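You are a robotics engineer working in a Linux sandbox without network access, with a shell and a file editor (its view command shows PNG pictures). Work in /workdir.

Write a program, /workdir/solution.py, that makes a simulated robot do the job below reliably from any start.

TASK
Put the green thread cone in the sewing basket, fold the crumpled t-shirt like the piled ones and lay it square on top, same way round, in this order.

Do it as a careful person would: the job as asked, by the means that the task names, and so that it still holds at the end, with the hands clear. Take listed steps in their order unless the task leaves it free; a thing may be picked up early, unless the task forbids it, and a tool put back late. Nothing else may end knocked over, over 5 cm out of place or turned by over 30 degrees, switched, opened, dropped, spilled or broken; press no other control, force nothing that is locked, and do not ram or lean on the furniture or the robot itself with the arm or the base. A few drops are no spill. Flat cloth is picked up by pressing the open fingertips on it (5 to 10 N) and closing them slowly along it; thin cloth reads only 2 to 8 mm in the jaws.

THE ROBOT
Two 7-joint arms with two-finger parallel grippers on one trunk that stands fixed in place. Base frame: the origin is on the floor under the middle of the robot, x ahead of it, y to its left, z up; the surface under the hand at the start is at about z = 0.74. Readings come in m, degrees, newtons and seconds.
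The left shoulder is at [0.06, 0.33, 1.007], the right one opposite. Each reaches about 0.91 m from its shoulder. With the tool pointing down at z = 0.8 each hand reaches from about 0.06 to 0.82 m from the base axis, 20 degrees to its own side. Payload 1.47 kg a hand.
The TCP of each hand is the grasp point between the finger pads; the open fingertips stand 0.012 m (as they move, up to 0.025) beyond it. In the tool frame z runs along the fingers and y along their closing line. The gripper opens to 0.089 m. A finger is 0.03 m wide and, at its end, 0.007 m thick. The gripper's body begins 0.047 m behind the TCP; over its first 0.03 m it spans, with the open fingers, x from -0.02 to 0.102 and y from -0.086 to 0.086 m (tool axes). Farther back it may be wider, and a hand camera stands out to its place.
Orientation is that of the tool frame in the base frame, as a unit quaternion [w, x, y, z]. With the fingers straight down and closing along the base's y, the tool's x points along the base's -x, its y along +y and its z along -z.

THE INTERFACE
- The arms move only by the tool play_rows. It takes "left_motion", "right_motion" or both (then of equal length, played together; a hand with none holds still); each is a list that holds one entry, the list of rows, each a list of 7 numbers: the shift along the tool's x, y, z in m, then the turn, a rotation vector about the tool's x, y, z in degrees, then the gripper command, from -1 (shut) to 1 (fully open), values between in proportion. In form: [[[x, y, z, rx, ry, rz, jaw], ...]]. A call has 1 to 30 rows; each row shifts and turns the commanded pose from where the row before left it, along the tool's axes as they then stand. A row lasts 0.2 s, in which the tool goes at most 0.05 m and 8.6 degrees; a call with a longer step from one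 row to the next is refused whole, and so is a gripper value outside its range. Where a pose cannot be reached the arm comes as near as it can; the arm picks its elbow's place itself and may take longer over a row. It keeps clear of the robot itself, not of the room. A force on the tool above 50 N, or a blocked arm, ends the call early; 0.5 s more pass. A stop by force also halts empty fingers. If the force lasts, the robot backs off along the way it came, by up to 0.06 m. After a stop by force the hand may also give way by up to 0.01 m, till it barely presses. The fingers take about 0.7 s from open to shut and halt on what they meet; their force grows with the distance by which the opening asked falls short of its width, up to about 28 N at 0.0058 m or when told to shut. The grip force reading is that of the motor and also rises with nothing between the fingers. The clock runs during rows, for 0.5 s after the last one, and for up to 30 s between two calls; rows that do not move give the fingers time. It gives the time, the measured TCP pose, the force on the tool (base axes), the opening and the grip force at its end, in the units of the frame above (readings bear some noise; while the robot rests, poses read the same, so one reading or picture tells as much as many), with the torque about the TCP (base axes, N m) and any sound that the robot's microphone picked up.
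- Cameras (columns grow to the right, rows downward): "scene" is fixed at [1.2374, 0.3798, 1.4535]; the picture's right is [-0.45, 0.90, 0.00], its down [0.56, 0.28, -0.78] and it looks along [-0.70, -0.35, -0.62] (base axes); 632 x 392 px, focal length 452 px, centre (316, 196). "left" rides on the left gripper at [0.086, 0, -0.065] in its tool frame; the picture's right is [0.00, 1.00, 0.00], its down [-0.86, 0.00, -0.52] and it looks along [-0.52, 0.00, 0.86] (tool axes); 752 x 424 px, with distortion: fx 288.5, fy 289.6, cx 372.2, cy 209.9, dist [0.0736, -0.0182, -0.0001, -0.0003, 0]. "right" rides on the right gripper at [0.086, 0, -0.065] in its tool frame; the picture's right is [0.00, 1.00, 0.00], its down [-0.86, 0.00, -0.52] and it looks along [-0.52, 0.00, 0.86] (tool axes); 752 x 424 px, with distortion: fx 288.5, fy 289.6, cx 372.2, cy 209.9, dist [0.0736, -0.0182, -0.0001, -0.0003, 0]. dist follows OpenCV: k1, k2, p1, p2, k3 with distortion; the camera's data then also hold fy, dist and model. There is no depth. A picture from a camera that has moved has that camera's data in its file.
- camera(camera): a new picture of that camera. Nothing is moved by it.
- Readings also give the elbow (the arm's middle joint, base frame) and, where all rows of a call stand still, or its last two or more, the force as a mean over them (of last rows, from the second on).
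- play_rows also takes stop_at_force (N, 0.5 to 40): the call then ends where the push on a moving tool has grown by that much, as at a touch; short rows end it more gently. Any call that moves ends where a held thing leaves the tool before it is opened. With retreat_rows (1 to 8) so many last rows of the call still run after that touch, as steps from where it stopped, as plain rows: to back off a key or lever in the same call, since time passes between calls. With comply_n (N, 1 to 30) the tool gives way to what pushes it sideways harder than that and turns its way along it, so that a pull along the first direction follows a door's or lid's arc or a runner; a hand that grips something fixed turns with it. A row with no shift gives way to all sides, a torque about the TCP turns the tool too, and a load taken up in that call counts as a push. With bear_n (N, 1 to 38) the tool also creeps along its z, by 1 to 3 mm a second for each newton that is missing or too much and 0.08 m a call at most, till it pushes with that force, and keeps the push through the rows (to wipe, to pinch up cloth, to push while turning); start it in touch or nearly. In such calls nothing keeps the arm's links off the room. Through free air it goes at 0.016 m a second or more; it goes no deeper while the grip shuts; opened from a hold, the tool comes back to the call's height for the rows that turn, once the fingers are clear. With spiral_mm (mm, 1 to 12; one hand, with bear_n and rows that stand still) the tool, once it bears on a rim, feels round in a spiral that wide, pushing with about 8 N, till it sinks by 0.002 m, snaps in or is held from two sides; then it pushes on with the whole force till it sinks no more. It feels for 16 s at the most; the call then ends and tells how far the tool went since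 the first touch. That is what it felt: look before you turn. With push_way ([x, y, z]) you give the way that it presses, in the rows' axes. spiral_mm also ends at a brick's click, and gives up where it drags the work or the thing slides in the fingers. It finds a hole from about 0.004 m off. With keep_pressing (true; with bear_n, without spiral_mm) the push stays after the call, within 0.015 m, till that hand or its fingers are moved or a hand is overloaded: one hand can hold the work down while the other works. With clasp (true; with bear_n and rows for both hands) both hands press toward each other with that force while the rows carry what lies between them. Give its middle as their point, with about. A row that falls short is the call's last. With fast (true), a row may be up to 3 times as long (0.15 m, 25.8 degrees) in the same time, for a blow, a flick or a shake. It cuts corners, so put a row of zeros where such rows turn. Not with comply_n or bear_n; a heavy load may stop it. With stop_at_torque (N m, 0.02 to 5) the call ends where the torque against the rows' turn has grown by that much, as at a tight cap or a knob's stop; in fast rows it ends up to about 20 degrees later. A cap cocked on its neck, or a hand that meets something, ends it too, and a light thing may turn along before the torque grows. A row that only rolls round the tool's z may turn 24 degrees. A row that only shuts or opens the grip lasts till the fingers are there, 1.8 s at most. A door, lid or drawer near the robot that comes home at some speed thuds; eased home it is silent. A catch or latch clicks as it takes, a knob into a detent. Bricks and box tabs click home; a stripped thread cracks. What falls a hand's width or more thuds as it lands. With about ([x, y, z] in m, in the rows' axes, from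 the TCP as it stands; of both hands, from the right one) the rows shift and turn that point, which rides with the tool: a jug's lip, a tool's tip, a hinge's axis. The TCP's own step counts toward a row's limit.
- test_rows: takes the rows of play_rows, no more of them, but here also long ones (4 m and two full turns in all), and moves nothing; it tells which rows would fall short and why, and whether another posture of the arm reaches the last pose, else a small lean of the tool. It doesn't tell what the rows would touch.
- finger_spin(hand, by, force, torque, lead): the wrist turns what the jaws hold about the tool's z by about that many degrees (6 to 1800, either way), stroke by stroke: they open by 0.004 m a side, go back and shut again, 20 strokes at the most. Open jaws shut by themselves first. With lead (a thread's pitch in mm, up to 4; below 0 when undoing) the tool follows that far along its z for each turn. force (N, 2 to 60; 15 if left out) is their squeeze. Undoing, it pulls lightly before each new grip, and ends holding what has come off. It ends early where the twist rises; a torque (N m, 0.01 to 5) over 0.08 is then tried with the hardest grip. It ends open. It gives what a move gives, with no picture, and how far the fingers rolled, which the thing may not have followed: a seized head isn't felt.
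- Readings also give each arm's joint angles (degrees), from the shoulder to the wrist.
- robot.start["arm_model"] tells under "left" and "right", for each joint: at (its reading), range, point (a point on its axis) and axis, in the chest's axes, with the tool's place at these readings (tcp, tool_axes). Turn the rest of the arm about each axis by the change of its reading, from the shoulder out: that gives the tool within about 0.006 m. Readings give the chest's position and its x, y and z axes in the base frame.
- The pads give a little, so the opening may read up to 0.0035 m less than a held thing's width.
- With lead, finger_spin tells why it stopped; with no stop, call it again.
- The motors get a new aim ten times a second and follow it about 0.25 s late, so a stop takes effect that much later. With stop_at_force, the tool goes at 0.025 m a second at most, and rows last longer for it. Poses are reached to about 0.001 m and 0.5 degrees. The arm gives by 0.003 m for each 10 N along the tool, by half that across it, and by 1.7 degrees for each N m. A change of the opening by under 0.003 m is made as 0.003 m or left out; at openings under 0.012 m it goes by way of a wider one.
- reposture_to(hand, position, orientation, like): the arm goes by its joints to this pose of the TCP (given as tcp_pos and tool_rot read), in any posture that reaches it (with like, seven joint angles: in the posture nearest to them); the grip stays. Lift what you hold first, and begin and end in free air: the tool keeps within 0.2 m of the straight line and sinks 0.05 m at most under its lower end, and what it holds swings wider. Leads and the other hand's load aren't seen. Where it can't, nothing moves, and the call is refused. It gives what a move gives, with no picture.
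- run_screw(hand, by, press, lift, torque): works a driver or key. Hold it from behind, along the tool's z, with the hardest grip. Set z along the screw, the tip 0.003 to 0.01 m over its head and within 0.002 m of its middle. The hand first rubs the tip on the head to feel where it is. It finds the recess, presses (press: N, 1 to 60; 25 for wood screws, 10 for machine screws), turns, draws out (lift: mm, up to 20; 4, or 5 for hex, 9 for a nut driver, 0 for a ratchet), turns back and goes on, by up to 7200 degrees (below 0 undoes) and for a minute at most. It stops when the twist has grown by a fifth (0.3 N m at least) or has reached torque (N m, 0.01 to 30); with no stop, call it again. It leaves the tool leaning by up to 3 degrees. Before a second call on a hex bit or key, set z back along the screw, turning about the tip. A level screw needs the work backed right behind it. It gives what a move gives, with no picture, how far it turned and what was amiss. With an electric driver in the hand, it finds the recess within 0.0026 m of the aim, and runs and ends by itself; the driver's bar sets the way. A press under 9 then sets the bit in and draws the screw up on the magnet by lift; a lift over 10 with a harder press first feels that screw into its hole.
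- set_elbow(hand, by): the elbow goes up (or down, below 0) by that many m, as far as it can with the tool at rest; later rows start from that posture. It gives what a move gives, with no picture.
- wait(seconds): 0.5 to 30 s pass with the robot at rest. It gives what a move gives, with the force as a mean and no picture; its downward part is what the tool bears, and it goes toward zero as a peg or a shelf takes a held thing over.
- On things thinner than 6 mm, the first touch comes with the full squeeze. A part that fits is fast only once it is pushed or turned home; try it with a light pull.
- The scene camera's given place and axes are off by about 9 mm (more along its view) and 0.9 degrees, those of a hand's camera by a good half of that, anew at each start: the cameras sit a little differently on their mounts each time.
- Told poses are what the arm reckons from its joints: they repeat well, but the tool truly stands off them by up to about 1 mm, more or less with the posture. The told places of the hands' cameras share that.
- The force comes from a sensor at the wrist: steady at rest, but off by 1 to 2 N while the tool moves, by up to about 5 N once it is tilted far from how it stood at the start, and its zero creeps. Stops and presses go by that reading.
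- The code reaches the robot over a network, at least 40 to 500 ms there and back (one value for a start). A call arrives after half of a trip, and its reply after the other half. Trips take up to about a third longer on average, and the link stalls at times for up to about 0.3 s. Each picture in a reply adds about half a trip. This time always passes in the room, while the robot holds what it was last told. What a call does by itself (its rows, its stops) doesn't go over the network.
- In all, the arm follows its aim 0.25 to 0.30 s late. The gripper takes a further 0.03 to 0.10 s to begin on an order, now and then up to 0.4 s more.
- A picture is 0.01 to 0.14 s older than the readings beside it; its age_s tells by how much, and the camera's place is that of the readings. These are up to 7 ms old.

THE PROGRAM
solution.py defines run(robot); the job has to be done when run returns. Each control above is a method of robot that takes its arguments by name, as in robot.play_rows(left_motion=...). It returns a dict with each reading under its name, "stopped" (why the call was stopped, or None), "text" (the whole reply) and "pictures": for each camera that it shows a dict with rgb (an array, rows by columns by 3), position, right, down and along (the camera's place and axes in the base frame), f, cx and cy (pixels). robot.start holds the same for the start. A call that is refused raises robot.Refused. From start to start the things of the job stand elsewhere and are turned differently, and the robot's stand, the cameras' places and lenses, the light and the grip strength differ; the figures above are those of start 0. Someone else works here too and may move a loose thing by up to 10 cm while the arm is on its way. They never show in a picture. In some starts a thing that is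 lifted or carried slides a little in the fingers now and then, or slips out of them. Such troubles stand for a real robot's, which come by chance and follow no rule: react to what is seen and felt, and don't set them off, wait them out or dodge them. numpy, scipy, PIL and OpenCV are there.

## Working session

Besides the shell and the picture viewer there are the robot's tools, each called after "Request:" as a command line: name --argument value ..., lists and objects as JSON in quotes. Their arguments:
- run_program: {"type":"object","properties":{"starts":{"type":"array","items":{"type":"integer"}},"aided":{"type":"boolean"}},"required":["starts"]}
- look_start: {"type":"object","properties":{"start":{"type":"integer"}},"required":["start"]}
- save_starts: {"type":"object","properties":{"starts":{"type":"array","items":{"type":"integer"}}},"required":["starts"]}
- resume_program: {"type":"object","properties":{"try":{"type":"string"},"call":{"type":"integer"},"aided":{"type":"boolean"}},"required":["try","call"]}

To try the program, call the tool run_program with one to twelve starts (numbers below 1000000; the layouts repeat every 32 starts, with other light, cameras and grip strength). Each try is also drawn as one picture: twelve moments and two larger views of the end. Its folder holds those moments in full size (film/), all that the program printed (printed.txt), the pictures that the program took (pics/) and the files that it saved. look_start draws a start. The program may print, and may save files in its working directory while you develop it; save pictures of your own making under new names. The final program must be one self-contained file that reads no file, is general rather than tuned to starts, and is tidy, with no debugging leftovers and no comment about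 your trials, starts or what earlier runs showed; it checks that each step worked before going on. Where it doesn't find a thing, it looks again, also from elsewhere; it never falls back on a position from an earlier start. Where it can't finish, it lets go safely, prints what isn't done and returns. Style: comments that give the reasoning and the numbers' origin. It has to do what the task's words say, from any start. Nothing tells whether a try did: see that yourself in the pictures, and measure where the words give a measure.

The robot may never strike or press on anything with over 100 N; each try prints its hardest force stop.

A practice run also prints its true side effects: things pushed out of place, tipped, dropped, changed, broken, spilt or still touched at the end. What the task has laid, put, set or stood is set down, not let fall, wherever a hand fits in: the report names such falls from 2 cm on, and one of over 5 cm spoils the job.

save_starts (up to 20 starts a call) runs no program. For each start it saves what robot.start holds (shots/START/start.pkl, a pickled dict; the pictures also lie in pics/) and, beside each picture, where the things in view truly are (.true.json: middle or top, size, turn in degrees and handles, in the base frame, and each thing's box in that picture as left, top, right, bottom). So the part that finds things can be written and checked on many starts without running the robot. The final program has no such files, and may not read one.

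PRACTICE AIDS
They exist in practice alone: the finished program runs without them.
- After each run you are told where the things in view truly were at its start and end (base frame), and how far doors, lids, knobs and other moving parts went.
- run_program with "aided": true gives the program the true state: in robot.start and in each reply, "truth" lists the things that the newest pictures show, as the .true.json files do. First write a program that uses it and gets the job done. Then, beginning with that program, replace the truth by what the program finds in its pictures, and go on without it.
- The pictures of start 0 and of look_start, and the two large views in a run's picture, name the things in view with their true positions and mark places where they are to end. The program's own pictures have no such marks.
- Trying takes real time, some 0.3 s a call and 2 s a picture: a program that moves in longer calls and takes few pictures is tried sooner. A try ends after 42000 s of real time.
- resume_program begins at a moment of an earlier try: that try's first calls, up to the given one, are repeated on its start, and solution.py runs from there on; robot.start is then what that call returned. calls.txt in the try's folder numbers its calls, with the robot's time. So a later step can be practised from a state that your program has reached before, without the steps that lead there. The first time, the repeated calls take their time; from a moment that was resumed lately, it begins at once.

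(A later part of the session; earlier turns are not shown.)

View /workdir/dev/v.png

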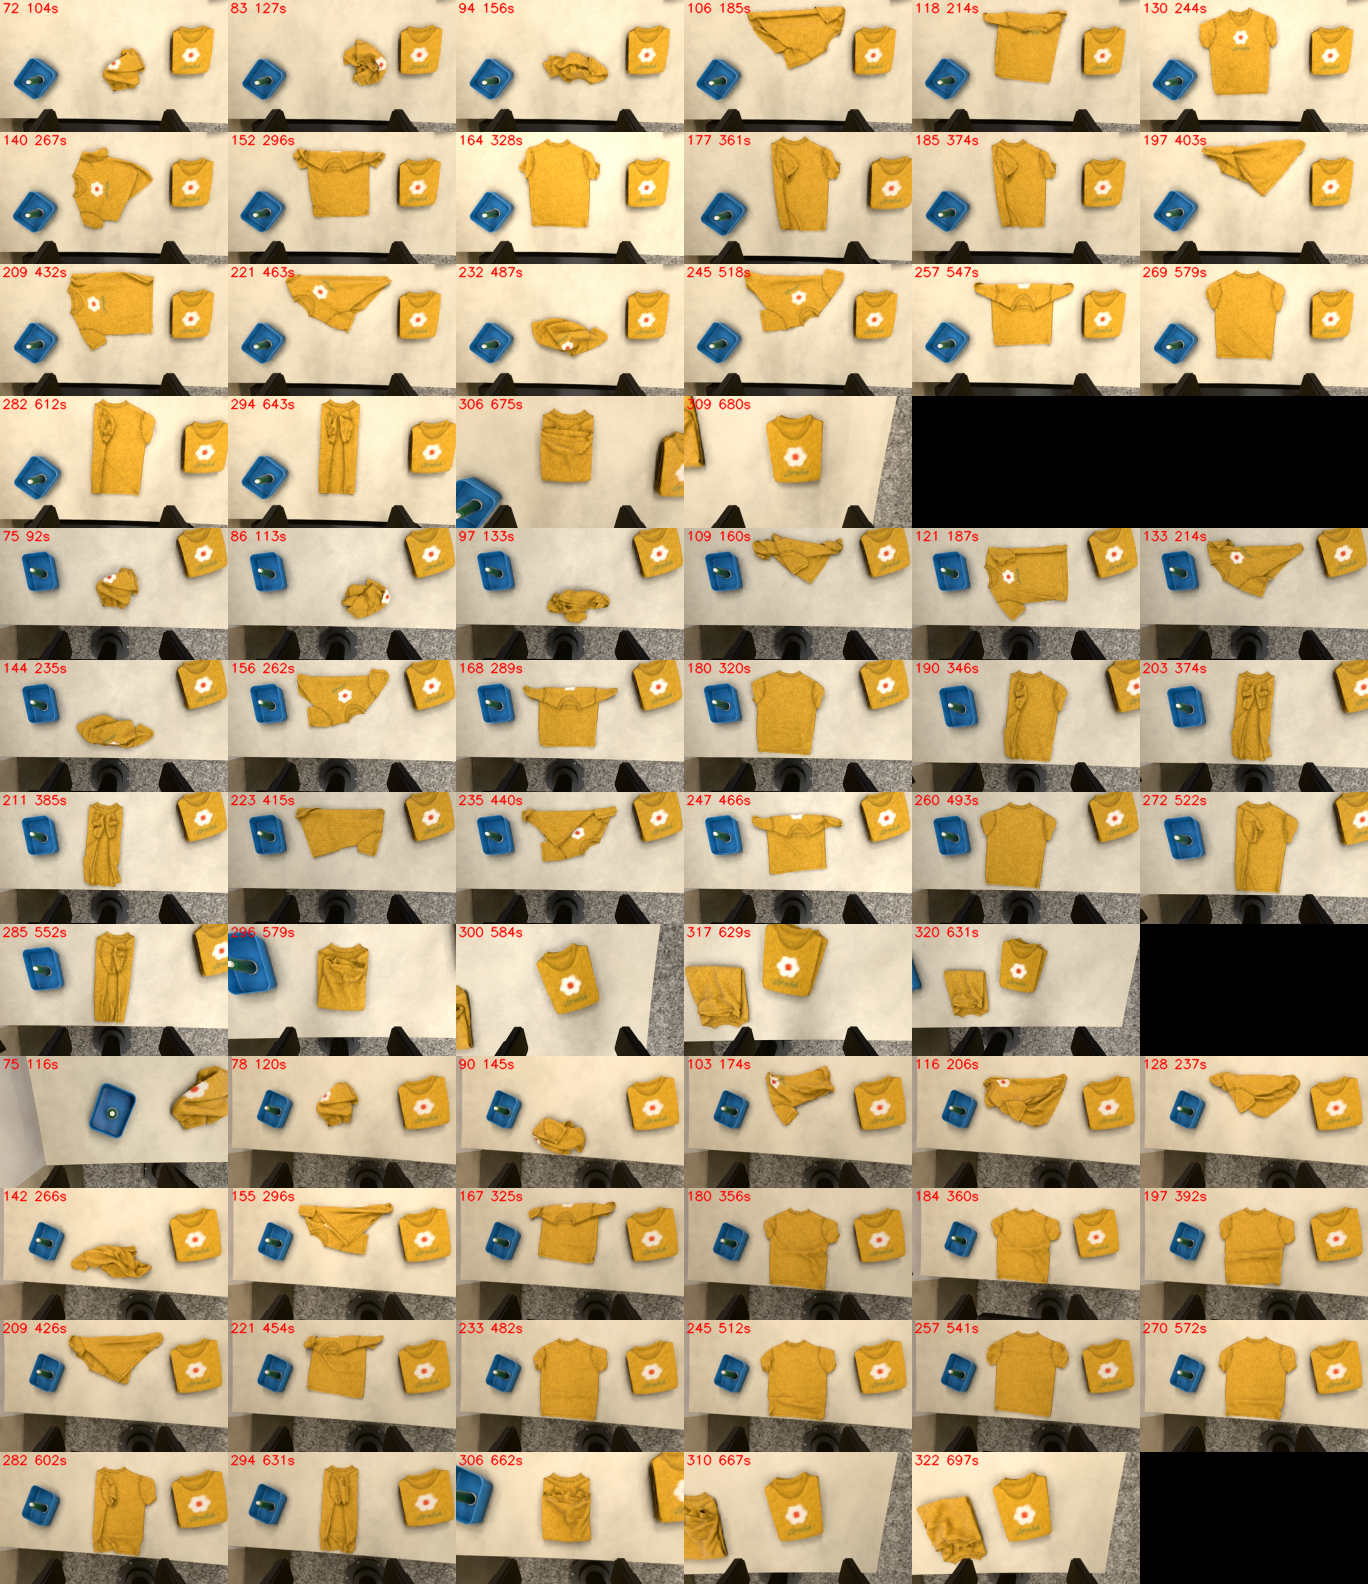

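View /workdir/dev/s1.png

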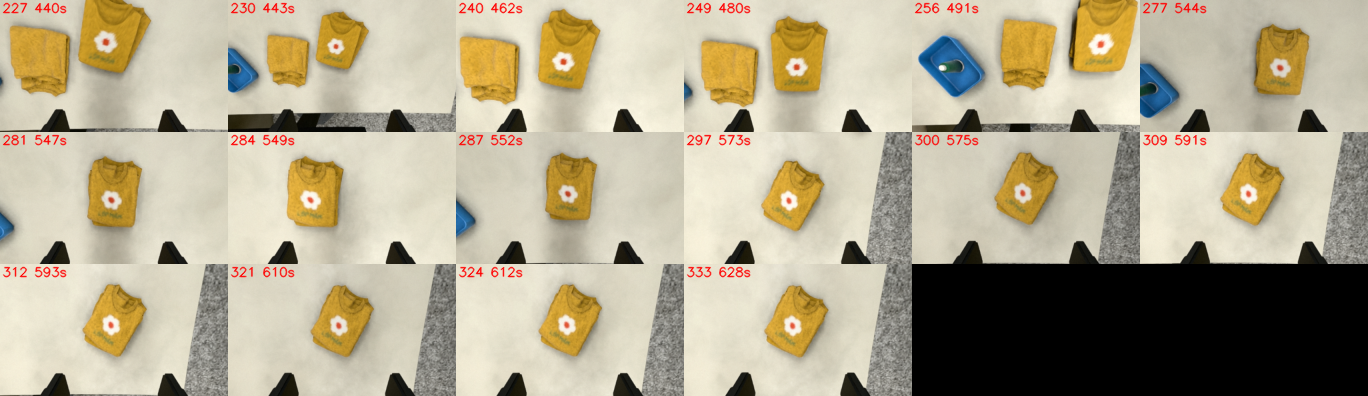

